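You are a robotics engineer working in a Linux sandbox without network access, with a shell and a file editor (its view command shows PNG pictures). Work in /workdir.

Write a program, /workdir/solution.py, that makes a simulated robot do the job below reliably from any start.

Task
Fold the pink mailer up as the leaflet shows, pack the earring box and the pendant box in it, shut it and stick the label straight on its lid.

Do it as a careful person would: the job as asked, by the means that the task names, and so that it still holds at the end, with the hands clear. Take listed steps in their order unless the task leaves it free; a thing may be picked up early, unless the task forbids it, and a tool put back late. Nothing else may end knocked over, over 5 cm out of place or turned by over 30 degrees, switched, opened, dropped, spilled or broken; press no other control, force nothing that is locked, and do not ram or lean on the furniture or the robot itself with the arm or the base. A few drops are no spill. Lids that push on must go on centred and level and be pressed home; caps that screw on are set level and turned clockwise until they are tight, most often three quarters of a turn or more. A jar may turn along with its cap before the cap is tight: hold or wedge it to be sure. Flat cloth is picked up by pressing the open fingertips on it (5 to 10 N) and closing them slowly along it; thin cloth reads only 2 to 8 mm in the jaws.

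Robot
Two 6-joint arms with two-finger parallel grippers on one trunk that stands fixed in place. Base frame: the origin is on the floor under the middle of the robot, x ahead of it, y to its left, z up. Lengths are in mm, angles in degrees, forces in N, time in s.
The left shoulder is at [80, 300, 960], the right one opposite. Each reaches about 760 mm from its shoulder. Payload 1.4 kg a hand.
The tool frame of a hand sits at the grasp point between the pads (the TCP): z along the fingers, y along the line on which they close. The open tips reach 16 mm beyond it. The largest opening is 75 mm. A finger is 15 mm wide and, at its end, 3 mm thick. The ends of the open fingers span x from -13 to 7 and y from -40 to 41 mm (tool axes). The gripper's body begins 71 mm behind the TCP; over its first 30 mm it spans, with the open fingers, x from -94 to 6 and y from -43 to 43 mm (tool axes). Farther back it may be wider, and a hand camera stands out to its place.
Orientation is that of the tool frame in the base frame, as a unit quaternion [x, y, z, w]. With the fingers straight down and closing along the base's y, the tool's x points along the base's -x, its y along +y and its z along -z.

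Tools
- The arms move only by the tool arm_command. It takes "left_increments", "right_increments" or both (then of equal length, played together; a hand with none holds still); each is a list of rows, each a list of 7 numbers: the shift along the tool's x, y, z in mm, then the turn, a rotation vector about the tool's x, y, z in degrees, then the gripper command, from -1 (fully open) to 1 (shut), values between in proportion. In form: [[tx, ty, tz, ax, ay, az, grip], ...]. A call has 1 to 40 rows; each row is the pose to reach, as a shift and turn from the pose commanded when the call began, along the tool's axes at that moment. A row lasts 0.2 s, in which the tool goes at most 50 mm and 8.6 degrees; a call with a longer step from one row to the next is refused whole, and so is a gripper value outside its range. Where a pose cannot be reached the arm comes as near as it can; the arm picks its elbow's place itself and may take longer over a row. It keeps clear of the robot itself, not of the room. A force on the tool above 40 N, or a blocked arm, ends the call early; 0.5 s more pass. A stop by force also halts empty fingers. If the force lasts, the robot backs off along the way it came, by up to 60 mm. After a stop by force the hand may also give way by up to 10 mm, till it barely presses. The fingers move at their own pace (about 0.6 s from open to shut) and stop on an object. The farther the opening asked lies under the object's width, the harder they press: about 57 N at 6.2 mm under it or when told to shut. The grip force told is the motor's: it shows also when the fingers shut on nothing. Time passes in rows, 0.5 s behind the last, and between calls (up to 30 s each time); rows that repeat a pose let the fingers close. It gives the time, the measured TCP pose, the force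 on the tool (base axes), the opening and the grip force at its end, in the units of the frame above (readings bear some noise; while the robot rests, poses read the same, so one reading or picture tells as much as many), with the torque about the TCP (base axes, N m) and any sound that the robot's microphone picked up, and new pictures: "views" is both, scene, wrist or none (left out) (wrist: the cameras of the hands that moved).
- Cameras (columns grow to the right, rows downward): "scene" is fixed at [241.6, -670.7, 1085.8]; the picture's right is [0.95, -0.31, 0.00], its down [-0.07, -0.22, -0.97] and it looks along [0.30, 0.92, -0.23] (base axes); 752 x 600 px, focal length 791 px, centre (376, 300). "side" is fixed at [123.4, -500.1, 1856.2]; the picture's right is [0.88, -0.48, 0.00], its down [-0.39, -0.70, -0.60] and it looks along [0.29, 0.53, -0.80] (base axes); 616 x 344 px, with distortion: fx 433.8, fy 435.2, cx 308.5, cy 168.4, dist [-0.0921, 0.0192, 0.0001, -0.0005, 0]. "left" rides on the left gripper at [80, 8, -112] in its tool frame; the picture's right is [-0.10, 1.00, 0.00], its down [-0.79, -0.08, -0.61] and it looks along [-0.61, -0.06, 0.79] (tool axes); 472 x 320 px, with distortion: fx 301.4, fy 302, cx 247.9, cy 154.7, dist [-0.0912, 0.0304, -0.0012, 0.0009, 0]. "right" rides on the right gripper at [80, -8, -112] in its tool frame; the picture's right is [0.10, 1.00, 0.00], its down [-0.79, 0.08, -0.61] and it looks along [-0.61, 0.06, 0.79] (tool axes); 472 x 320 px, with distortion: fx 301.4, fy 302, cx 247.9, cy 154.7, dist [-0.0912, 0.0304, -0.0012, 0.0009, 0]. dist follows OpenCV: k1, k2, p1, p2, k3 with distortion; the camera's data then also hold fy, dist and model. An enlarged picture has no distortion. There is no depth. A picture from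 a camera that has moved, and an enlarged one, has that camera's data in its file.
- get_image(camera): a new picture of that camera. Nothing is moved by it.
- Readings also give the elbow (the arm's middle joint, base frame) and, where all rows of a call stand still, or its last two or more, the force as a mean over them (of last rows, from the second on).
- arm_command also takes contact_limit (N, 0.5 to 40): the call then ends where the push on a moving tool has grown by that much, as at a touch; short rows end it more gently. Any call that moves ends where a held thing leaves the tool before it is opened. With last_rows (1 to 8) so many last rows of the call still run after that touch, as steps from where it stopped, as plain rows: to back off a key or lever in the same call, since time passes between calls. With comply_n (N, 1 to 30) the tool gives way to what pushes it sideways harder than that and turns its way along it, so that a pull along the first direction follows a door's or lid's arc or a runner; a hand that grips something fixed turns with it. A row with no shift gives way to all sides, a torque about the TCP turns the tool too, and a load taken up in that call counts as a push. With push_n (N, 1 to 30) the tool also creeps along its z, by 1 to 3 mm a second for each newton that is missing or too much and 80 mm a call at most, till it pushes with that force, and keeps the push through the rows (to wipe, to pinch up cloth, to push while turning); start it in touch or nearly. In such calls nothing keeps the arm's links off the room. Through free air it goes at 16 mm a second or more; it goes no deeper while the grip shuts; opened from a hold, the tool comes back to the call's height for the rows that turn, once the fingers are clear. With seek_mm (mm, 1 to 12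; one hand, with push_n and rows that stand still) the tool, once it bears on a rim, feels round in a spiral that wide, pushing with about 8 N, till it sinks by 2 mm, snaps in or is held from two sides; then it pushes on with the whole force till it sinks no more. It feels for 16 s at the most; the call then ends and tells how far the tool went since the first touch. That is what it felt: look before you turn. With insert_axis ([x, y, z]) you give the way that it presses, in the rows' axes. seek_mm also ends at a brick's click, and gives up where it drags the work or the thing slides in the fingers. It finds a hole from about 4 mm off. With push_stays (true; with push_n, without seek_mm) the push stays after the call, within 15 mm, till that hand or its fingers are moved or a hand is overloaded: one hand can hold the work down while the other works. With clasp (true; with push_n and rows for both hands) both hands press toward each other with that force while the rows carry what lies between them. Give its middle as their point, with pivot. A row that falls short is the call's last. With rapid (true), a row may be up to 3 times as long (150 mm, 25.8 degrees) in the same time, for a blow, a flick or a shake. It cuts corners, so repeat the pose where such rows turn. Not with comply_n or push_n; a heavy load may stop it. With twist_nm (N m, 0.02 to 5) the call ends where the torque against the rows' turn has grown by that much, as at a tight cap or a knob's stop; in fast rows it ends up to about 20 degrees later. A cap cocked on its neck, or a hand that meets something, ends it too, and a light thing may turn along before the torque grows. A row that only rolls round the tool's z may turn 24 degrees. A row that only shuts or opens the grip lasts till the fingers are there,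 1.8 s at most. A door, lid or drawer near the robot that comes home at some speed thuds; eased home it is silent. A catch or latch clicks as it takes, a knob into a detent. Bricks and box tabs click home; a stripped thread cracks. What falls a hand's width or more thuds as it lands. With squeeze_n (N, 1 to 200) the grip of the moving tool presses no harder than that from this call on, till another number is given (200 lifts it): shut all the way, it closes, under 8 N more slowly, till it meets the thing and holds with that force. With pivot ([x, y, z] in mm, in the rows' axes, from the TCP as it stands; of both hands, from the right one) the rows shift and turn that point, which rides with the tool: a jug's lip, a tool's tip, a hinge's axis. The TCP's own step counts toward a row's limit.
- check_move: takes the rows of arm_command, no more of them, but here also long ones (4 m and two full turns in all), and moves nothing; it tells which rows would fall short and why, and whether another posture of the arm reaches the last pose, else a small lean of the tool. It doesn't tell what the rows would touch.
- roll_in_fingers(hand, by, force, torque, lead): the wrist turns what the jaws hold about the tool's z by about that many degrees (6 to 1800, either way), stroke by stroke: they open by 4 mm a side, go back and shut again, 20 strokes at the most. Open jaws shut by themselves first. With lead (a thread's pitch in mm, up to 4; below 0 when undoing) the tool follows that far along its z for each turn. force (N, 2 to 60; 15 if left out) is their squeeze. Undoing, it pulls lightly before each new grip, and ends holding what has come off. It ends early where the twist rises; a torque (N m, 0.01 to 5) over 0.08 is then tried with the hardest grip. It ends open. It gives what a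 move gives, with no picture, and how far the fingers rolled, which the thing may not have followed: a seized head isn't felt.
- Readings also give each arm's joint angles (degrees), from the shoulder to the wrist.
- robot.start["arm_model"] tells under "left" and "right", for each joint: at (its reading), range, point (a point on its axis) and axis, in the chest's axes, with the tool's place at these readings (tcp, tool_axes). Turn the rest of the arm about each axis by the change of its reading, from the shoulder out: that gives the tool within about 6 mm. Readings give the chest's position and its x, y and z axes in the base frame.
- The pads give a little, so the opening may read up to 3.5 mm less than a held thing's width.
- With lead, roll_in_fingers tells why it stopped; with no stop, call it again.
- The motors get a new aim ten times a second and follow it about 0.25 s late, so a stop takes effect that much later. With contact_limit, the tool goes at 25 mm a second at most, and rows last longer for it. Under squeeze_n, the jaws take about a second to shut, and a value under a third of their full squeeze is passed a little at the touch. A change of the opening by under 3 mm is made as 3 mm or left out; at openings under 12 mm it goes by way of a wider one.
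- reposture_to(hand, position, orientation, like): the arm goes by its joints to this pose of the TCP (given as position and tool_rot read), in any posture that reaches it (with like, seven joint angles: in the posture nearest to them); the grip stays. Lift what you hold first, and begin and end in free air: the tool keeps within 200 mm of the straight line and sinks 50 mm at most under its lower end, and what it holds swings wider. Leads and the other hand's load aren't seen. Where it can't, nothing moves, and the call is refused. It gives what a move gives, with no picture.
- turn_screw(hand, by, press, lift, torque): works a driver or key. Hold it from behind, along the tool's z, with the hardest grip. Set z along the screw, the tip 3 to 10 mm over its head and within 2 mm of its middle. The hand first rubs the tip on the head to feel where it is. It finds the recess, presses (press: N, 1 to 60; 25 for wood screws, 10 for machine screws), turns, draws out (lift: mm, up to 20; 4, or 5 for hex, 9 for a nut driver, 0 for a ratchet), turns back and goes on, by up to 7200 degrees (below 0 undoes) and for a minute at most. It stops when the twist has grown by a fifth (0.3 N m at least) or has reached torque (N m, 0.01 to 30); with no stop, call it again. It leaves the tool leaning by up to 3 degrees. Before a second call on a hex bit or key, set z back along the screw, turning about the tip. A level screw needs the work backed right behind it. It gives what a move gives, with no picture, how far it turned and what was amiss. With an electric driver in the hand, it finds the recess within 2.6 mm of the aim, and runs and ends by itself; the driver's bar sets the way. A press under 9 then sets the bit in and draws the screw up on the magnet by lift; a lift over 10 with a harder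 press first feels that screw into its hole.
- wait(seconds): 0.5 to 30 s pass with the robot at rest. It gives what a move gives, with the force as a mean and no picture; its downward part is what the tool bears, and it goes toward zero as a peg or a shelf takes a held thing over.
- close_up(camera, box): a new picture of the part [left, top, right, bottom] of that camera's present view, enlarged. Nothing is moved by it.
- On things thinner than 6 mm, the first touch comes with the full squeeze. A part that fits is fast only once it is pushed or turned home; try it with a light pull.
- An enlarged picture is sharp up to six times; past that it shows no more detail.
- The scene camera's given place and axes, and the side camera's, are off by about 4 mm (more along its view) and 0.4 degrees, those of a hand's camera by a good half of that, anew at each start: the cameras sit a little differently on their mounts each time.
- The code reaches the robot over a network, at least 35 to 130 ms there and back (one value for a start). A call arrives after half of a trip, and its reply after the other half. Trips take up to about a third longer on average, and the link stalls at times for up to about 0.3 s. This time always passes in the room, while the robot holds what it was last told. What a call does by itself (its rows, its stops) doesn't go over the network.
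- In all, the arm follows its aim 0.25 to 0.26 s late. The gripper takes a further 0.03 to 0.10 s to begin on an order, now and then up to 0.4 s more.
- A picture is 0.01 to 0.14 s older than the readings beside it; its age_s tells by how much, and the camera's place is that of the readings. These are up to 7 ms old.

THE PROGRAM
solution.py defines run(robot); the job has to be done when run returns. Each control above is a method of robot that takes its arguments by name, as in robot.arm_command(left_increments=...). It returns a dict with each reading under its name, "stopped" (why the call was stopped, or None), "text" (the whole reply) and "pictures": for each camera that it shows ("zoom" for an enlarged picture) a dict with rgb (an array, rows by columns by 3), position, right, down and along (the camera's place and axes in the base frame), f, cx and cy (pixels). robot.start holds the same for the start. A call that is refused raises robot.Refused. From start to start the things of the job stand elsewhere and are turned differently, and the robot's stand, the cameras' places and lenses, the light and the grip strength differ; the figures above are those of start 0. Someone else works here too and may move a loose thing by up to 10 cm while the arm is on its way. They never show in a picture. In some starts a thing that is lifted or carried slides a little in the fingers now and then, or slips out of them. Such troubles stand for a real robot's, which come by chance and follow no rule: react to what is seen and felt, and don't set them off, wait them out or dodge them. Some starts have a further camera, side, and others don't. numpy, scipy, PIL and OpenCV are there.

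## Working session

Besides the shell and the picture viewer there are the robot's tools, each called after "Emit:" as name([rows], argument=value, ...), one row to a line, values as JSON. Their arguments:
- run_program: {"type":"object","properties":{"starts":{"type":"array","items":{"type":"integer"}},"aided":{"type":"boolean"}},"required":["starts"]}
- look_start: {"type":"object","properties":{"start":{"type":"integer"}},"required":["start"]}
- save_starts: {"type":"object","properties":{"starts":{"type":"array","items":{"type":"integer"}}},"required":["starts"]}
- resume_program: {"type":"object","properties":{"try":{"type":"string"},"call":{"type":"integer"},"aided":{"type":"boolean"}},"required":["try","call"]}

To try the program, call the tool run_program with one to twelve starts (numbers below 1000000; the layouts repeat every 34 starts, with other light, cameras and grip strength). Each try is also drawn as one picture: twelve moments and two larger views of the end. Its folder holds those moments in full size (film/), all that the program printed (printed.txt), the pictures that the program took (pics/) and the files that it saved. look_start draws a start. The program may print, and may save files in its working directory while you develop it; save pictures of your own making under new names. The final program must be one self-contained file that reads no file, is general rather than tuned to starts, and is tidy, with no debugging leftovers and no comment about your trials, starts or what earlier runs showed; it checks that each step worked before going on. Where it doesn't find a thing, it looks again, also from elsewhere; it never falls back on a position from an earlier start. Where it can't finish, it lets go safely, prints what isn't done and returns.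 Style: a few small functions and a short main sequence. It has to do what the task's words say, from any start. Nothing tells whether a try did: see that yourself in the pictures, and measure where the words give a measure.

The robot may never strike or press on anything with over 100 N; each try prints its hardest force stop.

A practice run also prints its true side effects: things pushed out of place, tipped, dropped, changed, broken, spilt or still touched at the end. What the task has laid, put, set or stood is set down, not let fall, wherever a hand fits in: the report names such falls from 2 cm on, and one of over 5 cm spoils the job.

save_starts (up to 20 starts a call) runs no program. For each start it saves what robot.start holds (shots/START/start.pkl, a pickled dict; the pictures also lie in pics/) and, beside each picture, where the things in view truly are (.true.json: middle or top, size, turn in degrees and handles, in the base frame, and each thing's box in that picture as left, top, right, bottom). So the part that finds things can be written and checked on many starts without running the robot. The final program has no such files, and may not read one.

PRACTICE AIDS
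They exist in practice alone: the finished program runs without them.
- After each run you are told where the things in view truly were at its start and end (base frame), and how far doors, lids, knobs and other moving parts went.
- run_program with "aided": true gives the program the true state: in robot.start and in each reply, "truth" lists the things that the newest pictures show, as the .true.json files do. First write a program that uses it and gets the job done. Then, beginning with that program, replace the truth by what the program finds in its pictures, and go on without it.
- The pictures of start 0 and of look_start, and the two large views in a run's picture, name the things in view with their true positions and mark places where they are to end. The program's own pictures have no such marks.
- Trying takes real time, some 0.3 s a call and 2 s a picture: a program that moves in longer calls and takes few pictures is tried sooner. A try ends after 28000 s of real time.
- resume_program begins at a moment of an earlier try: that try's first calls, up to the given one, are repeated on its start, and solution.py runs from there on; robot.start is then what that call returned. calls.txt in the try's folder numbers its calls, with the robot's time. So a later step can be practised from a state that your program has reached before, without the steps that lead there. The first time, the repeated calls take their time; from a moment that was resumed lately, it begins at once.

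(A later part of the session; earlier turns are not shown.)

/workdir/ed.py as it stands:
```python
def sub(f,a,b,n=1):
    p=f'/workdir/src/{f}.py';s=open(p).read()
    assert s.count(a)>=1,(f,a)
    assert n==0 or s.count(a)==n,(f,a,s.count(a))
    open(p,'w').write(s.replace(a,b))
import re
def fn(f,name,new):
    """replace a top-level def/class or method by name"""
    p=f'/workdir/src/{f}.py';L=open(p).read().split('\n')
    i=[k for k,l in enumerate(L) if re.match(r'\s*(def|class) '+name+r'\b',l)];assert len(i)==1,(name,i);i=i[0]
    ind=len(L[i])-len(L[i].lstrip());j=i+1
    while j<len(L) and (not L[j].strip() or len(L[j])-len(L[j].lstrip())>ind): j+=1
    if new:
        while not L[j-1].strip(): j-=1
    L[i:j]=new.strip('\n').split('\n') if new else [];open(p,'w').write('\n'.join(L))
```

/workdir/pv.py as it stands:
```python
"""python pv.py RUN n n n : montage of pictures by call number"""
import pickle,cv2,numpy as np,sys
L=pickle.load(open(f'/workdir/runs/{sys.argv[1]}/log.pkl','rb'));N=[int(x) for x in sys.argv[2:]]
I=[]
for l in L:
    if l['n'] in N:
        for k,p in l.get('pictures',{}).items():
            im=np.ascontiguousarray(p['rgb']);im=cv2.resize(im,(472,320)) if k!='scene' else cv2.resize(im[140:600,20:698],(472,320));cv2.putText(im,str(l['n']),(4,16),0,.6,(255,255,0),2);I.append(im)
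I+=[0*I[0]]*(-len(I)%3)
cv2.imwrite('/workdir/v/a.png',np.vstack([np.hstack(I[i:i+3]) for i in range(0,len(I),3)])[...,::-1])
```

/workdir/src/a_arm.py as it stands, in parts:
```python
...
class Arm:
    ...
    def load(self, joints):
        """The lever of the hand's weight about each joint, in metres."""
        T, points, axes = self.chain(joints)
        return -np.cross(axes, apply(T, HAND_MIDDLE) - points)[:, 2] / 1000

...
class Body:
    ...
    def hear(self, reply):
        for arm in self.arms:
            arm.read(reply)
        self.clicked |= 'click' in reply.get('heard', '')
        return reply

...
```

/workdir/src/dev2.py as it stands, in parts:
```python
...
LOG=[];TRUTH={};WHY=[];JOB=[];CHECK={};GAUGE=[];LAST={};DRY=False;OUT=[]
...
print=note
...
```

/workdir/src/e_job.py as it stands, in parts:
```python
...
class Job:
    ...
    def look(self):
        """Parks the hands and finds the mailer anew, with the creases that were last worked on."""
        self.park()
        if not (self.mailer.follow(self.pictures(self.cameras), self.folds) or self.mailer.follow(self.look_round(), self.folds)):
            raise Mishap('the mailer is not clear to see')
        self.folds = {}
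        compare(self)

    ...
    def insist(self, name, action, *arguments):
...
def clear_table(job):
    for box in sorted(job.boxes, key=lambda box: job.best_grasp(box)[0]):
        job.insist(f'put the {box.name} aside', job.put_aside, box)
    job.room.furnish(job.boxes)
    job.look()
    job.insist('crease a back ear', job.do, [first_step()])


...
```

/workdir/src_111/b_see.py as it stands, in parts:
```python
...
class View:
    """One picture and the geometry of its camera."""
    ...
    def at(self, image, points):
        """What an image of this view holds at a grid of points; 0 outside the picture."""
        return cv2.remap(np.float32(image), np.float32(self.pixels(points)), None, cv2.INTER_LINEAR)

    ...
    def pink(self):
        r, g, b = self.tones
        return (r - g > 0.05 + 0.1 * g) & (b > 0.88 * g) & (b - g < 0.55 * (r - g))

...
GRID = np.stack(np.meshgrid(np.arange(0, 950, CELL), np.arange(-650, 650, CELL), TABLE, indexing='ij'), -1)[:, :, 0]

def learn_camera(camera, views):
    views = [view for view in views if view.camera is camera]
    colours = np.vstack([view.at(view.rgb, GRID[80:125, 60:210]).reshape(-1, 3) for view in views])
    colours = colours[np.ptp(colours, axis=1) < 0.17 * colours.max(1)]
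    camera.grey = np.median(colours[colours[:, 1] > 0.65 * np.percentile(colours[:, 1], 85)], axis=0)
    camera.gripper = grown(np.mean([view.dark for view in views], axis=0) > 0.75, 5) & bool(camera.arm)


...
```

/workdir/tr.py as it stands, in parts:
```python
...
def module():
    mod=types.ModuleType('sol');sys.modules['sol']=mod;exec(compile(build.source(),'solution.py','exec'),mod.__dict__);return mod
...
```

```bash
cd /workdir && cat sk.py lk.py sv.py tr.py && cat src/dev2.py && ls runs 2>/dev/null | tail -30; ls
```

```text
"""slack grips and the cameras' greys"""
import sys,glob,pickle,re,numpy as np
for d in sorted(sum([glob.glob(f'runs/{a}_*') for a in sys.argv[1:]],[])):
    try: L=pickle.load(open(d+'/log.pkl','rb'));C=pickle.load(open(d+'/check.pkl','rb'))
    except OSError: continue
    S=[(int(a),b) for a,b in re.findall(r'(?m)^(\d+) ((?:crease|stand|fold|roll the|pack|shut the|stick|slide|aside)[a-z ]+) [\[\d]',open(d+'/notes.txt').read())];o=[];prev=None
    for l in L[1:]:
        if 'left_width' not in l: continue
        for k,h in enumerate(('left','right')):
            if prev and l['state'][k][6]==0 and prev['state'][k][6]==0 and l[h+'_grip_force']<0.4*prev[h+'_grip_force'] and l['kw'].get('squeeze_n',200)>30:
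                o.append(f"{l['n']} {h[0]} w{prev[h+'_width']}>{l[h+'_width']} g{l[h+'_grip_force']} dt{l['time_s']-prev['time_s']:.1f} {[s for n,s in S if n<l['n']][-1:]}")
        prev=l
    g=C[min(C)]['cams'][2][1]
    if o or abs(np.log(g[0]/g[2]))>.13: print(d[5:],g.round(),o,flush=True)
"""python lk.py RUN... : refit the look that ends each step"""
import sys,glob,pickle,numpy as np,tr,re
g=tr.module()
for d in [x[5:] for a in sys.argv[1:] for x in sorted(glob.glob(f'runs/{a}*'))]:
    C=pickle.load(open(f'runs/{d}/check.pkl','rb'));K=sorted(C);o=[];V={};g.TRUTH.clear()
    N=open(f'runs/{d}/notes.txt').read();E={}
    for name,folds in(('fold the tuck flap',{'tuck':50,'lid':0}),('shut the lid',{'lid':93,'tuck':85}),('stand the back wall up and roll a side wall',None),('stand the front wall up',{'front': 92, ('front ear', 1): -40, ('front ear', -1): -40})):
        m=re.search(r'(?ms)^(\d+) '+name+r' [\d.]+ \[(-?\d).*?^(\d+) fit pink',N)
        if m: E[int(m[3])]=(int(m[1]),folds or {'back':88,('wall',int(m[2])):90})
    for g,job,l in tr.replay(d,g):
        if l['n'] in[v[0] for v in E.values()]: F=g.true_frame();A=dict(job.mailer.angles)
        if l['call']=='get_image' and any(0<=e-l['n']<3 for e in E):
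            c=[c for c in job.cameras if c.name==l['kw']['camera']][0];V[c.name]=g.View(c,l['pictures'][c.name])
        if l['n'] in E:
            m=g.Thing('pink mailer','pink',frame=F,angles=dict(A));ok=m.fit(list(V.values()),E[l['n']][1])
            e=g.place_of(g.inverse(g.true_frame())@m.frame)
            o.append(f"{l['n']}:{' '.join(g.OUT[-1].split()[3:5])} e{np.hypot(*e[:2]):.1f} "+' '.join(f"{s}~{m.seen.get(c,0):.0f}/{g.TRUTH[n]['now']:.0f}" for n,(s,c) in g.SHORT.items() if n in g.TRUTH and s[1:] not in('T','I') and 'E' not in s and abs(m.seen.get(c,0)-g.TRUTH[n]['now'])>7))
    print(d,' | '.join(o),flush=True)
"""python sv.py RUN... : spot and fit of boxes and label in the first survey"""
import sys,glob,pickle,numpy as np,tr,types
g=tr.module()
def survey(d):
    L=pickle.load(open(f'runs/{d}/log.pkl','rb'));C=pickle.load(open(f'runs/{d}/check.pkl','rb'));g.TRUTH.clear()
    job=g.Job(types.SimpleNamespace(start=L[0]));g.LOG.append({'n':0});k=min(C);S=[l for l in L if l['n']==k+1][0]['state']
    g.restore(job,dict(C[k],arms=S));V=[]
    for l in L[1:48]:
        for t in l.get('truth',[]): g.TRUTH[t['name'].replace('pink mailer ','')]=t
        if 'left_joint angles' in l: job.body.hear(l)
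        for a,x in zip(job.body.arms,l['state']): a.aim=np.array(x[0])
        if l['call']=='get_image':
            c=[c for c in job.cameras if c.name==l['kw']['camera']][0];V.append(g.View(c,l['pictures'][c.name]))
    return job,V
if __name__=='__main__':
  for d in [x[5:] for a in sys.argv[1:] for x in sorted(glob.glob(f'runs/{a}*'))]:
    job,V=survey(d);o=[]
    for t in job.boxes+[job.label]:
        t.spot(V);T=g.inverse(g.true_frame(t.name));e0=g.place_of(T@t.frame);s=g.OUT[-1].split()[3 if 'box' in t.name else 2]
        ok=t.fit([v for v in V if v.camera is job.cameras[t is job.label]]);e=g.place_of(T@t.frame)
        o.append(f"{t.name[:4]} {s} e{np.hypot(*e0[:2]):.0f}/{(e0[2]+45)%90-45:.0f} {' '.join(g.OUT[-1].split()[3:5])}{'' if ok else ' NO'} e{np.hypot(*e[:2]):.1f}/{(e[2]+45)%90-45:.0f}")
    print(d,' | '.join(o),flush=True)
"""python tr.py RUN from to : fingertips in the true mailer frame per call"""
import sys,pickle,types,glob,numpy as np,build
def module():
    mod=types.ModuleType('sol');sys.modules['sol']=mod;exec(compile(build.source(),'solution.py','exec'),mod.__dict__);return mod
def replay(d,g=None):
    g=g or module();L=pickle.load(open(f'runs/{d}/log.pkl','rb'));C=pickle.load(open(f'runs/{d}/check.pkl','rb'))
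    job=g.Job(types.SimpleNamespace(start=dict(pickle.load(open('shots/9/start.pkl','rb')),**L[0])));g.LOG.append({'n':0})
    for l in L[1:]:
        for t in l.get('truth',[]): g.TRUTH[t['name'].replace('pink mailer ','')]=t
        k=[k for k in C if k<=l['n']]
        if 'left_joint angles' in l: job.body.hear(l)
        if k: f=g.Room.furnish;g.Room.furnish=lambda *a:0;g.restore(job,dict(C[max(k)],arms=l['state']));g.Room.furnish=f;yield g,job,l
if __name__=='__main__':
    for g,job,l in replay(sys.argv[1]):
        b=g.brief()
        if int(sys.argv[2])<=l['n']<=int(sys.argv[3]):
            F=g.inverse(g.true_frame(*sys.argv[4:]))
            print(l['n'],l['call'][:3],*[f"{a.name[0]}{g.apply(F,a.fingertip).round(1)} want{g.apply(F,a.at.point).round(0)} w{a.width} g{l[a.name+'_grip_force']} f{(F[:3,:3]@l[a.name+'_wrist_force']).round(0)}" for a in job.body.arms if a.name+'_increments' in l['kw']],b,l.get('stopped') or '')


import pickle,base64,zlib,time,sys
np.set_printoptions(precision=2,suppress=True,linewidth=200)
LOG=[];TRUTH={};WHY=[];JOB=[];CHECK={};GAUGE=[];LAST={};DRY=False;OUT=[]
class Spy:
    def __init__(s,r):
        s.r=r;s.start=r.start;s.Refused=r.Refused;s.n=CALL0;s.note('start',{},r.start)
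    def note(s,name,kw,r):
        for t in r.get('truth',[]): TRUTH[t['name'].replace('pink mailer ','')]=t
        LOG.append(dict(r,call=name,kw=kw,n=s.n,state=[[np.asarray(x).tolist() for x in(a.aim,a.trend,a.goal,a.offsets,a.at.point,a.at.R,a.at.opening,a.at.tip,a.at.push,a.base)] for j in JOB for a in j.body.arms]))
        for k in r:
            if 'out of reach' in k: note(f'SHORT {k[:5]} {r[k]}')
            if not k.startswith(('left_','right_','chest','time_s','text','stopped','pictures','truth','taken','arm_model','stops so','left hand out','right hand out','left joints','right joints')) and 'times;' not in k: note(f'!! {k} {r[k]}')
    def __getattr__(s,name):
        def f(**kw):
            r=getattr(s.r,name)(**kw);s.n+=1;s.note(name,kw,r);return r
        return f
SHORT={'front wall':('F','front'),'back wall':('B','back'),'lid':('Lid','lid'),'tuck flap':('Tk','tuck')}
for w,sd in(('left',-1),('right',1)):
    for a,b,c in(('front ear','FE','front ear'),('back ear','BE','back ear'),('outer wall','O','wall'),('wall top','T','rim'),('inner wall','I','lining'),('lid wing','W','wing')): SHORT[f'{w} {a}']=(w[0]+b,(c,sd))
def true_frame(n='pink mailer'):
    m=TRUTH[n];F=lying(*m['centre'][:2],m['yaw']);return GAUGE[0]@F if GAUGE else F
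def tuck_truth(arm):
    if DRY or 'tuck flap' not in TRUTH or 'lid' not in TRUTH: return np.eye(4)
    return own(true_frame(),arm)@pose((0,51,.75),turn(X,TRUTH.get('back wall',{'now':90})['now']-90))@pose((0,0,58.4),turn(X,TRUTH['lid']['now']))@pose((0,0,99.6),turn(X,TRUTH['tuck flap']['now']))
def brief():
    now={s:f"{TRUTH[n]['now']:.0f}" for n,(s,_) in SHORT.items() if n in TRUTH and abs(TRUTH[n]['now']-float(LAST.get(s,0)))>2.5}
    if 'pink mailer' in TRUTH and GAUGE and (p:=place_of(true_frame())) is not None and abs(p-LAST.get('p',0)).max()>2.5: LAST['p']=p;now['M']='%.0f,%.0f,%.0f'%tuple(p)
    LAST.update(now);return ' '.join(k+v for k,v in now.items())
def note(text,frame=None,arm=None):
    if text=='SNAP': JOB[0].pictures(JOB[0].cameras)
    OUT.append(f"{LOG[-1]['n']} {text} {'' if arm is None else apply(np.linalg.inv(frame),arm.fingertip).round(1)} {brief()}")
    if DRY: sys.stdout.write(OUT[-1]+'\n')
    elif 'FH' in globals(): open('notes.txt','a').write(OUT[-1]+'\n')
print=note
Body.note=lambda s,*a:DRY or note(*a)
def compare(job):
    if DRY: return
    if 'pink mailer' not in TRUTH: return note(f"at {place_of(job.mailer.frame).round()} "+' '.join(f"{s}{job.mailer.seen[c]:.0f}" for s,c in SHORT.values() if c in job.mailer.seen))
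    e=place_of(inverse(true_frame())@job.mailer.frame)
    if 'label' in TRUTH and abs((p:=place_of(inverse(true_frame()@LABEL_PLACE)@true_frame('label')))[:2]).max()<70: note(f"label {p.round(1)} z{TRUTH['label']['centre'][2]}")
    note(f"err {e.round(1)} "+' '.join(f"{s}~{job.mailer.seen.get(c,0):.0f}/{TRUTH[n]['now']:.0f}" for n,(s,c) in SHORT.items() if n in TRUTH and s[1:] not in('T','I') and abs(job.mailer.seen.get(c,0)-TRUTH[n]['now'])>(25 if 'E' in s else 7)))
def unreachable(arm,end,joints,miss):
    if miss<1 and 'unreach' not in OUT[-1]: note(f'unreachable {arm.name} {end.point.round()} {joints.round()} {miss:.0f}')
def state(job):
    return dict(cams=[(c.error,c.grey,c.gripper) for c in job.cameras],things=[(t.frame,dict(t.angles)) for t in[job.mailer,job.label]+job.boxes],names=[b.name for b in job.boxes],room=(job.room.edge,np.uint8(job.room.heights)),gauge=list(GAUGE))
def restore(job,s):
    for a,x in zip(job.body.arms,s['arms']):
        x=[np.array(v) for v in x];a.aim,a.trend,a.goal,a.offsets=x[:4];a.at=Way(x[4],x[5],float(x[6]),x[7],x[8]);a.base=x[9]
    for c,x in zip(job.cameras,s['cams']): c.error,c.grey,c.gripper=x
    job.boxes=[b for n in s['names'] for b in job.boxes if b.name==n]
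    for t,x in zip([job.mailer,job.label]+job.boxes,s['things']): t.frame,t.angles=x
    job.room=Room.__new__(Room);job.room.edge,job.room.heights=s['room'];job.room.furnish(job.boxes);job.stand=job.label.frame;GAUGE[:]=s['gauge']
def run(robot):
    import faulthandler;global FH;FH=open('fault.txt','w');faulthandler.enable(FH)
    robot=Spy(robot);job=Job(robot);JOB[:]=[job];boxes=list(job.boxes);k=-1;note('go')
    try:
        if STATE:
            s=pickle.loads(zlib.decompress(base64.b64decode(STATE)));restore(job,s);k=s['step'];job.mailer.frame=true_frame() if s['stale'] else job.mailer.frame
        else:
            job.insist('survey',job.survey)
            if 'pink mailer' in TRUTH: GAUGE[:]=[job.mailer.frame@inverse(true_frame())]
        if k<0 and STOP>=0: CHECK[robot.n]=dict(state(job),step=-1);clear_table(job);k=0
        if 'trial' in globals() or STOP<0: return STOP<0 or trial(job)
        left,job.boxes=job.boxes,boxes;steps=plan_steps(job);job.boxes=left
        for k in range(k,min(STOP,len(steps))):
            CHECK[robot.n]=dict(state(job),step=k);WHY.clear();job.insist(steps[k].name,job.do,steps[k:])
        note('DONE')
    except Mishap as m: note(f'GAVE UP {m}')
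    finally:
        if not DRY:
            pickle.dump(LOG,open('log.pkl','wb'));pickle.dump(CHECK,open('check.pkl','wb'));open('notes.txt','w').write('\n'.join(OUT)+'\n');sys.stdout.write(OUT[-1]+'\n')
111_start206
111_start207
111_start208
111_start209
111_start210
111_start211
112_start212
112_start213
112_start214
112_start215
112_start216
112_start217
112_start218
112_start219
112_start220
112_start221
112_start222
112_start223
113_start204
113_start207
113_start224
113_start225
113_start226
113_start227
113_start228
113_start229
113_start230
113_start231
113_start232
113_start233
bs.py
build.py
cal0.py
cal1.py
cal2.py
col.py
d1.txt
d2.txt
dr.sh
dry.py
dry2.py
e10.py
e11.py
e12.py
e13.py
e14.py
e15.py
e16.py
e17.py
e8.py
e9.py
ed.py
en.py
err.py
fault.txt
final.py
fw.py
g1.py
geo.py
geo0.py
hand.py
last.sh
lay.py
lg.py
lid.py
lk.py
lk_old.txt
mc.py
mem.py
mk.sh
mont.py
mt.py
mv.py
mw.py
ns.py
old
opt1.py
opt2.py
opt3.py
ov.py
pics
pk.py
pl.py
pp.py
pry.py
pv.py
rect.py
roll.py
rooms.py
runs
s1.txt
s2.txt
shape.py
shots
sk.py
sl.py
solution.py
src
src_106
src_111
start0
state.py
summ.py
sv.py
t1.py
t2.py
t3.py
t4.py
t5.py
tips.py
tr.py
trk.py
tucksim.py
un.py
v
w1.py
w2.py
w3.py
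w4.py
w5.py
w6.py
w7.py
w8.py
w9.py
x1.py
x2.py
x3.py
y1.py
```

```bash
cd /workdir && cat > gy.py <<'EOF'
"""the cameras' greys, by several rules"""
import sys,glob,pickle,numpy as np,tr,types
g=tr.module()
def views_of(d):
    L=pickle.load(open(f'runs/{d}/log.pkl','rb'))
    job=g.Job(types.SimpleNamespace(start=L[0]));g.LOG.append({'n':0});V=[]
    for l in L[1:14]:
        if 'left_joint angles' in l: job.body.hear(l)
        for a,x in zip(job.body.arms,l['state']): a.aim=np.array(x[0])
        if l['call']=='get_image':
            c=[c for c in job.cameras if c.name==l['kw']['camera']][0];V.append(g.View(c,l['pictures'][c.name]))
    return job,V
if __name__=='__main__':
    out={}
    for d in [x[5:] for a in sys.argv[1:] for x in sorted(glob.glob(f'runs/{a}_*'))]:
        try: job,V=views_of(d)
        except Exception as e: continue
        if len(V)!=9: continue
        out[d]={c.name:[np.uint8(v.at(v.rgb,g.GRID[60:140,30:230]).round()) for v in V if v.camera is c] for c in job.cameras}
    pickle.dump(out,open('/tmp/greys.pkl','wb'));print(len(out))
EOF
ls runs | sed 's/_.*//' | sort -n | uniq -c | tail -22 | tr '\n' ' '; ls runs/*/log.pkl | wc -l; timeout 500 python gy.py 9? 10? 11?
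```

```text
     12 092       1 093       1 094       1 095       1 096       1 097       1 098      12 099      12 100      12 101       1 102       1 103       1 104       1 105      12 106       1 107      12 108       1 109      12 110      12 111      12 112      12 113 239
84
```

```bash
cd /workdir && python pv.py 113_start232 4 68 && ls -la v/a.png
```

```text
-rw-r--r-- 1 agent agent 467841 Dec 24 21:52 v/a.png
```

View /workdir/v/a.png

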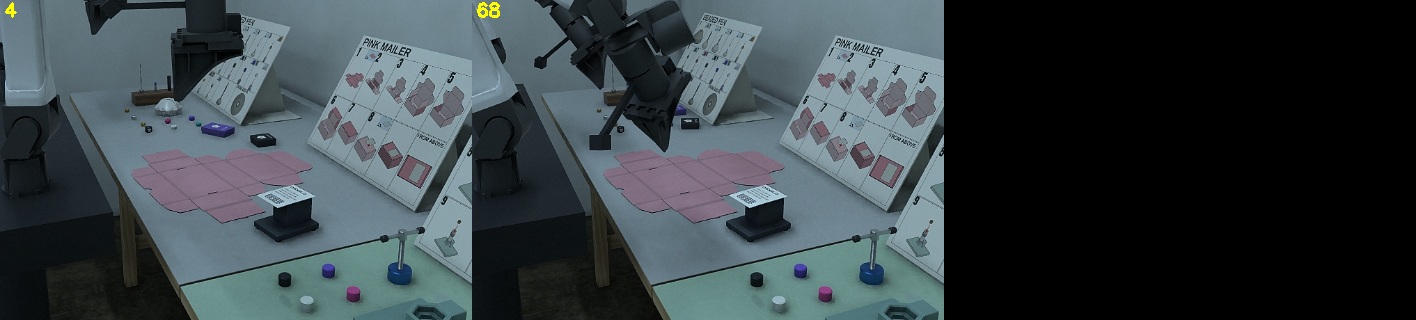

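```bash
cd /workdir && timeout 550 python gy.py '0??' '1??'; ls shots | wc -l
```

```text
137
34
```

```bash
cd /workdir && cat > gy2.py <<'EOF'
import pickle,numpy as np
from scipy import ndimage
np.set_printoptions(precision=3,suppress=True,linewidth=200)
D=pickle.load(open('/tmp/greys.pkl','rb'))
seen={}
for d in D: seen[d.split('_')[1]]=d
def old(c):
    c=c[np.ptp(c,axis=1)<0.17*c.max(1)]
    return np.median(c[c[:,1]>0.65*np.percentile(c[:,1],85)],0)
def new(c):
    r,g,b=c.T
    c=c[(abs(r+b-2*g)<0.2*g)&(abs(r-b)<0.5*g)]
    return np.median(c[c[:,1]>0.65*np.percentile(c[:,1],85)],0)
def mode(c):
    c=c[c[:,1]>0.65*np.percentile(c[c[:,1]>0,1],85)]
    k=np.log((c[:,[0,2]]+1)/(c[:,1:2]+1))
    H,e0,e1=np.histogram2d(*k.T,bins=100,range=[(-.5,.5)]*2);H=ndimage.gaussian_filter(H,2)
    i,j=np.unravel_index(H.argmax(),H.shape);m=np.hypot(k[:,0]-e0[i],k[:,1]-e1[j])<.06
    H2=H.copy();H2[max(0,i-10):i+11,max(0,j-10):j+11]=0;i2,j2=np.unravel_index(H2.argmax(),H.shape)
    return np.median(c[m],0),H2.max()/H.max(),(e0[i2]-e0[i],e1[j2]-e1[j])
ch=lambda c:np.array([np.log(c[0]/c[2]),np.log(c[0]*c[2]/c[1]**2)])
R=[]
for d in seen.values():
    for cam,ims in D[d].items():
        c=np.float32(np.vstack([im[20:65,30:180].reshape(-1,3) for im in ims]));w=np.float32(np.vstack([im[5:65,10:190].reshape(-1,3) for im in ims]))
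        o,n,(m,ratio,second),(m2,ratio2,_)=old(c),new(c),mode(c),mode(w)
        R.append(np.r_[ch(o),ch(n),ch(m),ch(m2),ratio,ratio2,second])
        if max(abs(ch(o)-ch(x)).max() for x in(n,m,m2))>.03: print(d,cam,o,n,m,m2,round(ratio,2),round(ratio2,2))
R=np.array(R);print(len(R));print(np.percentile(R,[0,2,50,98,100],axis=0));print(R.std(0))
EOF
python gy2.py
```

```text
089_start29 left [152. 157. 154.] [152. 156. 154.] [178. 134. 142.] [178. 134. 141.] 0.87 0.93
089_start8 left [121. 126. 122.] [122. 125. 123.] [122. 126. 123.] [121. 125. 122.] 0.77 0.63
089_start0 left [152. 154. 151.] [152. 152. 151.] [181. 134. 142.] [151. 152. 151.] 0.93 0.85
089_start0 right [143. 147. 142.] [146. 145. 145.] [146. 145. 145.] [146. 145. 145.] 0.77 0.79
089_start0 scene [157. 152. 148.] [157. 152. 148.] [185. 132. 138.] [156. 152. 148.] 0.76 0.98
089_start5 left [151. 149. 139.] [152. 147. 139.] [151. 147. 139.] [151. 147. 139.] 0.78 0.79
089_start5 right [129. 140. 131.] [133. 138. 135.] [134. 139. 135.] [134. 139. 136.] 0.61 0.62
089_start11 right [121. 120. 117.] [122. 119. 118.] [122. 119. 118.] [122. 119. 118.] 0.22 0.34
099_start18 right [169. 174. 158.] [175. 172. 164.] [175. 173. 165.] [173. 170. 162.] 0.46 0.42
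099_start26 right [125. 125. 124.] [125. 125. 124.] [149.5 110.  116. ] [128. 128. 127.] 1.0 0.69
099_start27 right [161. 169. 159.] [162. 166. 160.] [162. 167. 161.] [163. 168. 161.] 0.4 0.4
099_start31 right [117. 123. 111.] [120. 119. 114.] [120. 119. 114.] [119. 119. 114.] 0.39 0.6
099_start31 scene [146. 149. 141.] [147. 147. 143.] [147. 148. 143.] [149. 149. 145.] 0.82 0.73
099_start32 right [141. 145. 137.] [142. 142. 138.] [142. 142. 138.] [142.  142.5 138.5] 0.72 0.6
100_start39 scene [127. 132. 135.] [128. 131. 136.] [128. 132. 136.] [129. 132. 136.] 0.82 0.74
100_start42 right [142. 148. 140.] [145. 145. 143.] [145. 146. 144.] [145. 145. 144.] 0.85 0.75
101_start45 right [121. 129. 129.] [120. 127. 128.] [121. 127. 129.] [121. 128. 130.] 0.2 0.33
101_start34 left [151. 155. 153.] [152. 153. 154.] [179. 133. 142.] [151. 153. 153.] 0.98 0.81
101_start34 right [129. 137. 134.] [131. 137. 138.] [131. 137. 138.] [131. 137. 138.] 0.76 0.79
101_start34 scene [143. 146. 136.] [146. 145. 139.] [171. 124. 127.] [144. 144. 138.] 0.84 0.81
101_start49 right [120. 125. 117.] [121. 122. 118.] [121. 123. 119.] [122. 123. 119.] 0.47 0.42
106_start48 scene [135. 140. 141.] [135. 140. 141.] [166. 125. 135.] [134. 139. 140.] 0.88 0.64
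106_start63 left [168. 173. 175.] [167. 172. 175.] [205. 156. 169.] [204. 156. 169.] 0.91 0.97
106_start63 right [152. 149. 140.] [152. 147. 140.] [152. 147. 141.] [153. 147. 141.] 0.46 0.48
106_start66 right [134. 138. 132.] [136. 136. 133.] [136. 137. 134.] [135. 136. 134.] 0.74 0.61
108_start65 right [152. 152. 138.] [154. 149. 140.] [154. 149. 141.] [154. 149. 141.] 0.42 0.66
108_start73 left [117. 122. 123.] [118. 121. 124.] [118. 121. 124.] [117. 120. 123.] 0.82 0.83
108_start73 right [123. 135. 129.] [127. 133. 133.] [127. 134. 133.] [128. 134. 134.] 0.62 0.66
108_start76 right [153. 155. 147.] [156. 154. 151.] [157. 154. 152.] [157. 154. 152.] 0.78 0.68
108_start79 right [121. 124. 119.] [120. 121. 119.] [121. 121. 119.] [124. 124. 122.] 0.21 0.35
110_start68 left [126. 128. 131.] [127. 128. 131.] [154. 113. 124.] [126. 127. 131.] 0.93 0.85
110_start68 right [125. 135. 135.] [127. 133. 136.] [127. 130. 137.] [127. 130. 137.] 0.82 0.82
112_start212 right [136. 147. 136.] [138. 144. 139.] [138. 145. 140.] [138. 145. 139.] 0.76 0.67
112_start218 scene [149. 149. 153.] [149. 149. 153.] [181. 134. 145.] [150. 150. 153.] 0.96 0.55
112_start222 right [141. 146. 138.] [143. 143. 141.] [143. 143. 141.] [141. 142. 140.] 0.54 0.49
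113_start204 left [136. 137. 132.] [138. 136. 133.] [168. 120. 125.] [136. 135. 132.] 0.96 0.82
113_start204 right [123. 129. 123.] [125. 125. 124.] [125. 126. 125.] [126. 126. 125.] 0.8 0.85
113_start231 right [158. 152. 141.] [158. 150. 141.] [159. 150. 142.] [158. 149. 141.] 0.41 0.41
113_start232 scene [129. 111. 130.] [107. 128. 140.] [107. 129. 140.] [105. 126. 137.] 0.7 0.57
113_start233 left [111. 114. 117.] [111. 113. 117.] [138. 101. 112.] [138. 101. 112.] 0.92 1.0
113_start233 scene [127. 130. 134.] [127. 130. 134.] [151. 111. 124.] [151. 111. 124.] 0.84 0.94
342
[[-0.176 -0.156 -0.269 -0.119 -0.269 -0.119 -0.266 -0.122  0.058  0.162 -0.33  -0.11 ]
 [-0.125 -0.107 -0.134 -0.083 -0.138 -0.088 -0.132 -0.09   0.165  0.221 -0.31  -0.07 ]
 [-0.009 -0.026 -0.01  -0.022 -0.007 -0.023 -0.012 -0.022  0.549  0.515  0.32   0.07 ]
 [ 0.103  0.038  0.106  0.036  0.223  0.361  0.115  0.042  0.963  0.851  0.34   0.072]
 [ 0.138  0.308  0.138  0.043  0.297  0.419  0.233  0.419  0.998  0.998  0.35   0.08 ]]
[0.062 0.039 0.065 0.028 0.08  0.082 0.068 0.053 0.223 0.159 0.126 0.029]
```

```bash
cd /workdir && python - <<'EOF'
from ed import *
sub('b_see',"""    colours = colours[np.ptp(colours, axis=1) < 0.17 * colours.max(1)]
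""","""    r, g, b = colours.T
    colours = colours[(abs(r + b - 2 * g) < 0.2 * g) & (abs(r - b) < 0.5 * g)]
""")
sub('b_see',"""def learn_camera(camera, views):
""",'''def learn_camera(camera, views):
    """The table may look warm or cool, but neither green nor pink."""
''')
sub('e_job',"""    job.look()
    job.insist('crease a back ear'""","""    job.insist('find the mailer', job.look)
    job.insist('crease a back ear'""")
EOF
python tr.py 113_start224 174 226 | cut -c1-210; echo; python tr.py 101_start45 232 250 | cut -c1-210
```

```text
174 get  
175 arm r[75.7 68.3 85.9] want[76. 70. 84.] w34.0 g0.0 f[-0.  1.  2.]  
176 arm r[78.4 72.9 11.8] want[77. 74. 15.] w1.2 g50.7 f[-0.  1.  3.]  
177 arm r[77.6 59.5 26.7] want[76. 63. 29.] w1.2 g51.1 f[ 0. -1.  2.] B45 M436,25,-109 
178 arm l[-78.8  48.2 108.4] want[-79.  47. 102.] w35.0 g0.1 f[0. 8. 1.] M440,25,-110 
179 arm l[-79.   52.   32.1] want[-80.  52.  32.] w1.2 g50.8 f[-1. -3.  1.]  
180 arm r[77.3 59.2 26.9] want[75. 61. 29.] w32.2 g0.0 f[ 2. -0.  2.]  
181 arm r[75.  38.5 98.1] want[75. 39. 97.] w32.2 g0.0 f[-0.  0. -3.]  
182 arm r[250.   13.5 150.4] want[250.  13. 150.] w0.0 g39.3 f[-3.  3. -0.]  
183 arm l[-78.5  28.3  22.5] want[-79.  27.  20.] w1.2 g50.9 f[-1. -0.  4.] B92 
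184 arm l[-81.   56.9  32.6] want[-80.  47.  23.] w3.0 g1.6 f[ 1. -1. -0.] B50 lBE86 M429,25,-107 
185 arm r[221.5   9.9   8.2] want[221.  11.   8.] w0.0 g39.2 f[-0.  0.  3.] B47 lBE89 M423,32,-110 
186 arm l[-82.3  58.   29.4] want[-80.  52.  23.] w1.2 g51.1 f[1. 2. 3.] lBE79 M430,25,-103 
187 arm r[183.8 -18.5   9.3] want[186. -20.   8.] w0.0 g39.9 f[ 2. -2.  2.]  
188 arm l[-78.4  57.5  29.6] want[-78.  52.  23.] w1.2 g51.5 f[-0.  0.  5.] lBE89 M422,32,-110 
189 arm r[38.5 16.9 38.5] want[40. 16. 38.] w44.9 g0.1 f[ 4. -1.  1.]  
190 arm l[-79.6  58.   30.6] want[-79.  52.  23.] w1.2 g50.8 f[-1. -2.  0.]  
191 arm r[52.8 15.9 14.2] want[55. 16. 12.] w29.9 g0.1 f[ 5. -2.  2.]  
192 arm r[79.2 16.9 15.7] want[79. 17. 14.] w0.9 g50.9 f[ 2. -2.  1.] rBE86 
193 arm r[78.7 15.8  8.3] want[79. 16.  8.] w2.1 g5.1 f[-0. -1.  8.]  
194 arm r[79.3 16.6  8.3] want[79. 16.  8.] w0.7 g51.0 f[ 0. -1.  3.]  
195 arm r[60.6 17.3 11.2] want[60. 18. 12.] w29.9 g0.1 f[-4.  2. -3.] M421,35,-112 
196 arm r[79.8 18.4 13.8] want[80. 19. 14.] w1.2 g51.0 f[ 4. -0.  1.]  
197 arm r[79.5 18.2  7.7] want[80. 19.  8.] w2.1 g4.5 f[0. 1. 7.]  
198 arm r[79.1 19.4  8.4] want[80. 19.  8.] w0.7 g51.0 f[-1.  1.  3.]  
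199 arm r[60.8 20.  11.9] want[60. 19. 12.] w29.7 g0.1 f[-5.  1. -3.]  
200 arm r[80.1 19.8 14.4] want[81. 20. 14.] w1.2 g51.2 f[ 4. -2.  1.] lBE92 rFE88 
201 arm r[80.8 20.3  7.2] want[81. 20.  8.] w2.1 g5.2 f[ 2. -1.  8.]  
202 arm r[79.7 21.5  7.8] want[81. 20.  8.] w0.7 g51.3 f[ 2. -0.  3.]  
203 arm r[62.3 20.2 11.8] want[61. 20. 12.] w29.9 g0.1 f[-4.  2. -1.]  
204 arm r[80.5 21.1 14.2] want[80. 22. 14.] w1.2 g51.1 f[ 5. -2.  1.]  
205 arm r[81.3 21.9  6.8] want[80. 22.  8.] w2.1 g4.8 f[ 1. -0.  8.]  
206 arm r[79.4 22.2  7.9] want[80. 22.  8.] w0.7 g50.9 f[ 2. -1.  3.]  
207 arm r[61.8 20.8 12.4] want[61. 21. 12.] w30.4 g0.0 f[-5.  1. -1.]  
208 arm r[80.6 22.2 14.7] want[81. 22. 14.] w1.2 g51.1 f[ 4. -1.  1.] M420,38,-113 
209 arm r[80.5 22.7  9.4] want[81. 22.  8.] w2.1 g5.3 f[-1.  1.  7.]  
210 arm r[80.7 22.2  9.3] want[81. 22.  8.] w1.2 g51.2 f[ 2. -1.  4.]  
211 arm r[61.1 20.7 11.6] want[61. 21. 12.] w30.1 g0.0 f[-4.  1. -2.]  
212 arm r[80.  22.2 15.3] want[81. 23. 14.] w1.2 g51.5 f[ 5. -1.  1.]  
213 arm r[81.  23.6  7.7] want[81. 23.  8.] w2.1 g5.2 f[1. 1. 7.]  
214 arm r[80.1 23.7  8.8] want[81. 23.  8.] w0.9 g51.1 f[ 0. -1.  3.]  
215 arm r[62.9 20.9 12.3] want[61. 21. 12.] w30.1 g0.1 f[-4.  1. -1.]  
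216 arm r[62.5 19.8 69.9] want[61. 21. 70.] w33.1 g0.1 f[-0. -0. -2.]  
217 arm r[254.2  44.4 151. ] want[254.  45. 150.] w0.0 g39.0 f[-3.  2.  1.]  
218 arm l[-77.7  58.   31.3] want[-77.  52.  23.] w32.2 g0.0 f[-1. -1. -0.] B38 
219 arm l[-75.7  33.4  95.4] want[-76.  32.  93.] w32.2 g0.1 f[-1.  4. -3.]  
220 arm l[-188.5 -139.7  150.3] want[-189. -140.  150.] w0.0 g37.2 f[-1.  3.  1.]  
221 arm r[254.   44.2 151.2] want[254.  45. 150.] w0.0 g39.3 f[-2.  2.  1.]  
222 get  
223 get  
224 get  
225 arm l[-188.7 -140.8  149.6] want[-189. -140.  150.] w29.9 g0.0 f[-1.  2.  0.]  
226 arm l[-193.1 -159.2  173.9] want[-192. -158.  174.] w29.9 g0.1 f[ 1.  1. -3.]  

232 get  
233 arm r[77.8 69.2 87.5] want[80. 71. 84.] w34.0 g0.1 f[ 1. -0.  2.]  
234 arm r[79.6 76.8 16.5] want[78. 76. 15.] w1.1 g59.1 f[-0. -1.  4.] rBE90 
235 arm r[80.7 59.  30.9] want[81. 63. 29.] w1.1 g59.4 f[ 1. -0.  4.] B46 M337,88,-87 
236 arm l[-72.9  43.  101.4] want[-75.  45. 102.] w35.0 g0.0 f[-0.  0.  2.] M341,89,-88 
237 arm l[-78.6  50.1  33.4] want[-77.  50.  32.] w1.1 g59.1 f[ 0. -1.  4.]  
238 arm r[79.6 58.3 28.8] want[80. 60. 29.] w32.1 g0.0 f[ 1. -1.  2.]  
239 arm r[76.2 40.3 99.4] want[79. 39. 97.] w32.1 g0.1 f[-0.  1. -3.]  
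240 arm r[240.3 -39.3 149.5] want[240. -40. 150.] w0.0 g45.5 f[-2.  2.  0.]  
241 arm l[-77.4  26.5  25.4] want[-80.  25.  20.] w1.1 g58.7 f[-1. -2.  9.] B92 M342,85,-90 
242 arm l[-77.6  29.   30.1] want[-82.  21.  23.] w1.1 g58.9 f[ 1. -1. -2.] B86 lBE92 M348,83,-90 
243 arm r[217.4  -7.5   7.8] want[218.  -7.   8.] w0.0 g45.5 f[-0. -0.  2.] M345,83,-89 
244 arm l[-80.7  29.3  24. ] want[-79.  28.  23.] w2.5 g1.0 f[ 1. -1.  5.] lBE87 lO6 M347,87,-86 
245 arm r[198.6 -33.3   2.9] want[189. -29.   8.] w0.0 g45.3 f[ 6. -5.  8.] B75 rO-3 M346,86,-83 
246 arm l[-78.7  33.   20.7] want[-76.  33.  23.] w1.1 g58.3 f[-3.  0.  4.] lO1 rO6 rT3 rI3 
247 arm r[ 36.5 -13.7  44.2] want[ 40. -15.  38.] w46.4 g1.0 f[ 3. -3.  4.] rBE97 rO90 rT60 rI56 
248 arm l[-78.4  34.4  21.9] want[-75.  33.  23.] w1.0 g59.1 f[-2. -0.  3.]  
249 arm r[ 51.1 -12.8  17.3] want[ 56. -15.  12.] w30.2 g0.6 f[ 3. -2.  2.] rBE90 rT53 rI100 
250 arm r[ 77.3 -14.1  12.9] want[76. -9. 14.] w5.4 g59.8 f[ 2. -1.  2.] rT59 rI121 M343,84,-87 
```

```bash
cd /workdir && python tr.py 113_start225 150 260 | awk '/ B[0-9]+/{f=1} f&&n++<14' | cut -c1-210; sed -n '/^174/,$p' runs/113_start224/notes.txt | cut -c1-200 | head -40
```

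```text
173 arm l[-77.5  57.6  26.9] want[-78.  62.  29.] w1.1 g57.8 f[ 0. -0.  3.] B45 M384,16,-93 
174 arm r[ 75.3  47.6 103.2] want[ 77.  47. 102.] w33.8 g0.1 f[0. 1. 2.] M388,15,-93 
175 arm r[80.  53.8 31.8] want[79. 51. 32.] w1.1 g57.8 f[ 1. -1.  1.] rBE89 
176 arm l[-76.4  58.   29.2] want[-77.  60.  29.] w32.0 g0.1 f[-0. -0.  2.]  
177 arm l[-77.   38.4  97. ] want[-77.  38.  97.] w32.0 g0.1 f[ 1.  3. -4.]  
178 arm l[-236.1  -87.6  150.7] want[-236.  -88.  150.] w0.0 g44.3 f[2. 3. 1.]  
179 arm r[78.3 32.2 23.2] want[81. 33. 20.] w1.1 g57.8 f[-0. -1.  5.] B92 rBE93 M379,16,-88 
180 arm r[78.5 34.  28.2] want[80. 28. 23.] w1.1 g57.8 f[ 1. -0. -3.] B86 M388,16,-89 
181 arm l[-220.2   -0.1    7.6] want[-220.    1.    8.] w0.0 g43.9 f[0. 1. 2.]  
182 arm r[79.7 32.8 25.2] want[79. 31. 23.] w1.1 g57.4 f[-2.  1.  2.] rBE90 rO7 M387,13,-91 
183 arm l[-195.5   -5.2    7.1] want[-193.   -4.    8.] w0.0 g44.9 f[-2. -1.  3.]  
184 arm r[77.6 32.6 24.1] want[77. 31. 23.] w1.1 g58.6 f[ 4. -4.  8.] lO9 lT5 lI5 rO1 
185 arm l[-37.5  -2.5  42.4] want[-42.  -5.  38.] w45.5 g0.8 f[-3. -2.  2.] lO90 lT102 lI12 
186 arm r[78.4 34.4 25.2] want[77. 31. 23.] w1.1 g57.3 f[ 3. -1.  2.]  
174 fit pink 600 4  lBE90 M445,24,-111
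174 err [-1.  -1.7  0.4]   
174 stand the back wall up and roll a side wall 0.03 [1]  
184 back up  B50 lBE86 M429,25,-107
188 under [109.6  -7.1   8.9] B47 lBE89 M422,32,-110
189 roll  
192 pinched 0.9  rBE86
194 seated 0.7  
196 pinched 1.2  M421,36,-112
198 seated 0.7  
200 pinched 1.2  lBE92 rFE88
202 seated 0.7  
204 pinched 1.2  
206 seated 0.7  
208 pinched 1.2  
210 seated 1.2  
212 pinched 1.2  
214 seated 0.9  
224 fit pink 600 0  B38
224 err [ 0.2 -2.   0.7]   
224 stand the back wall up and roll a side wall: the pictures do not show it done  
235 fit pink 600 16  
235 err [ 0.2 -2.7  0.7]   
235 room here 0.44 best 0.00 of 1000  
235 slide left [ 417.   38. -112.] [ 447.   38. -112.]  
247 fit pink 600 592  lBE89 M460,31,-112
247 fit pink 600 494  
262 fit pink 1440 1606  
262 fit pink 1250 896  
262 stand the back wall up and roll a side wall: the mailer is not clear to see  
273 fit pink 600 496  
273 fit pink 600 489  
288 fit pink 1397 1555  
288 fit pink 1213 915  
288 stand the back wall up and roll a side wall: the mailer is not clear to see  
299 fit pink 600 524  
299 fit pink 600 528  
314 fit pink 1409 1552  
314 fit pink 1417 1343  
314 stand the back wall up and roll a side wall: the mailer is not clear to see  
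```

```bash
cd /workdir && sed -n '/^232/,$p' runs/101_start45/notes.txt | cut -c1-170 | head -48; grep -h "stand the back wall up and roll a side wall:" runs/0[89]*/notes.txt runs/1*/notes.txt -H | grep -v "not clear" | cut -c1-170 | head -20
```

```text
232 fit pink 600 0  rBE96 M343,88,-88
232 err [ 1.6  0.2 -0.3]   
232 stand the back wall up and roll a side wall 0.07 [1]  
242 back up  B86 lBE92 rBE90 M348,83,-90
246 under [121.1 -12.    2.7] B76 lBE86 rO6 rT3 rI3 M346,85,-83
247 roll  rBE97 rO90 rT60 rI56
250 pinched 5.4  lBE89 rBE90 rI121 M343,84,-87
252 seated 5.4  
254 pinched 8.0  rT57
256 seated 5.4  B79 rT60 M343,81,-87
258 pinched 5.6  rT56 rI124
260 seated 5.4  
270 fit pink 600 283  F89 B36 lBE93 rO52 rT34 rI74 M338,85,-91
270 fit pink 600 274  
283 fit pink 1400 542  
283 fit pink 1400 590  
283 stand the back wall up and roll a side wall: the mailer is not clear to see  
292 fit pink 600 276  
292 fit pink 600 275  
305 fit pink 1400 558  
305 fit pink 1400 597  
305 stand the back wall up and roll a side wall: the mailer is not clear to see  
314 fit pink 600 281  
314 fit pink 600 260  
327 fit pink 1400 565  
327 fit pink 1400 605  
327 stand the back wall up and roll a side wall: the mailer is not clear to see  
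336 fit pink 600 278  
336 fit pink 600 255  
349 fit pink 1400 535  
349 fit pink 1400 580  
349 stand the back wall up and roll a side wall: the mailer is not clear to see  
349 GAVE UP stand the back wall up and roll a side wall  
runs/081_start9/notes.txt:199 stand the back wall up and roll a side wall: the card did not stay folded  
runs/081_start9/notes.txt:240 stand the back wall up and roll a side wall: the card did not stay folded  
runs/089_start8/notes.txt:239 stand the back wall up and roll a side wall: the pictures do not show it done  
runs/089_start8/notes.txt:266 stand the back wall up and roll a side wall: the right fingers stand 0.0 mm apart  F86 Lid-3 lFE3 lO2 rO11 M335,257,155
runs/092_start22/notes.txt:205 stand the back wall up and roll a side wall: the pictures do not show it done  
runs/092_start22/notes.txt:216 stand the back wall up and roll a side wall: the right fingers stand 0.0 mm apart  rBE76 rO34 rT40 rI21 M425,67,-100
runs/113_start224/notes.txt:224 stand the back wall up and roll a side wall: the pictures do not show it done  
```

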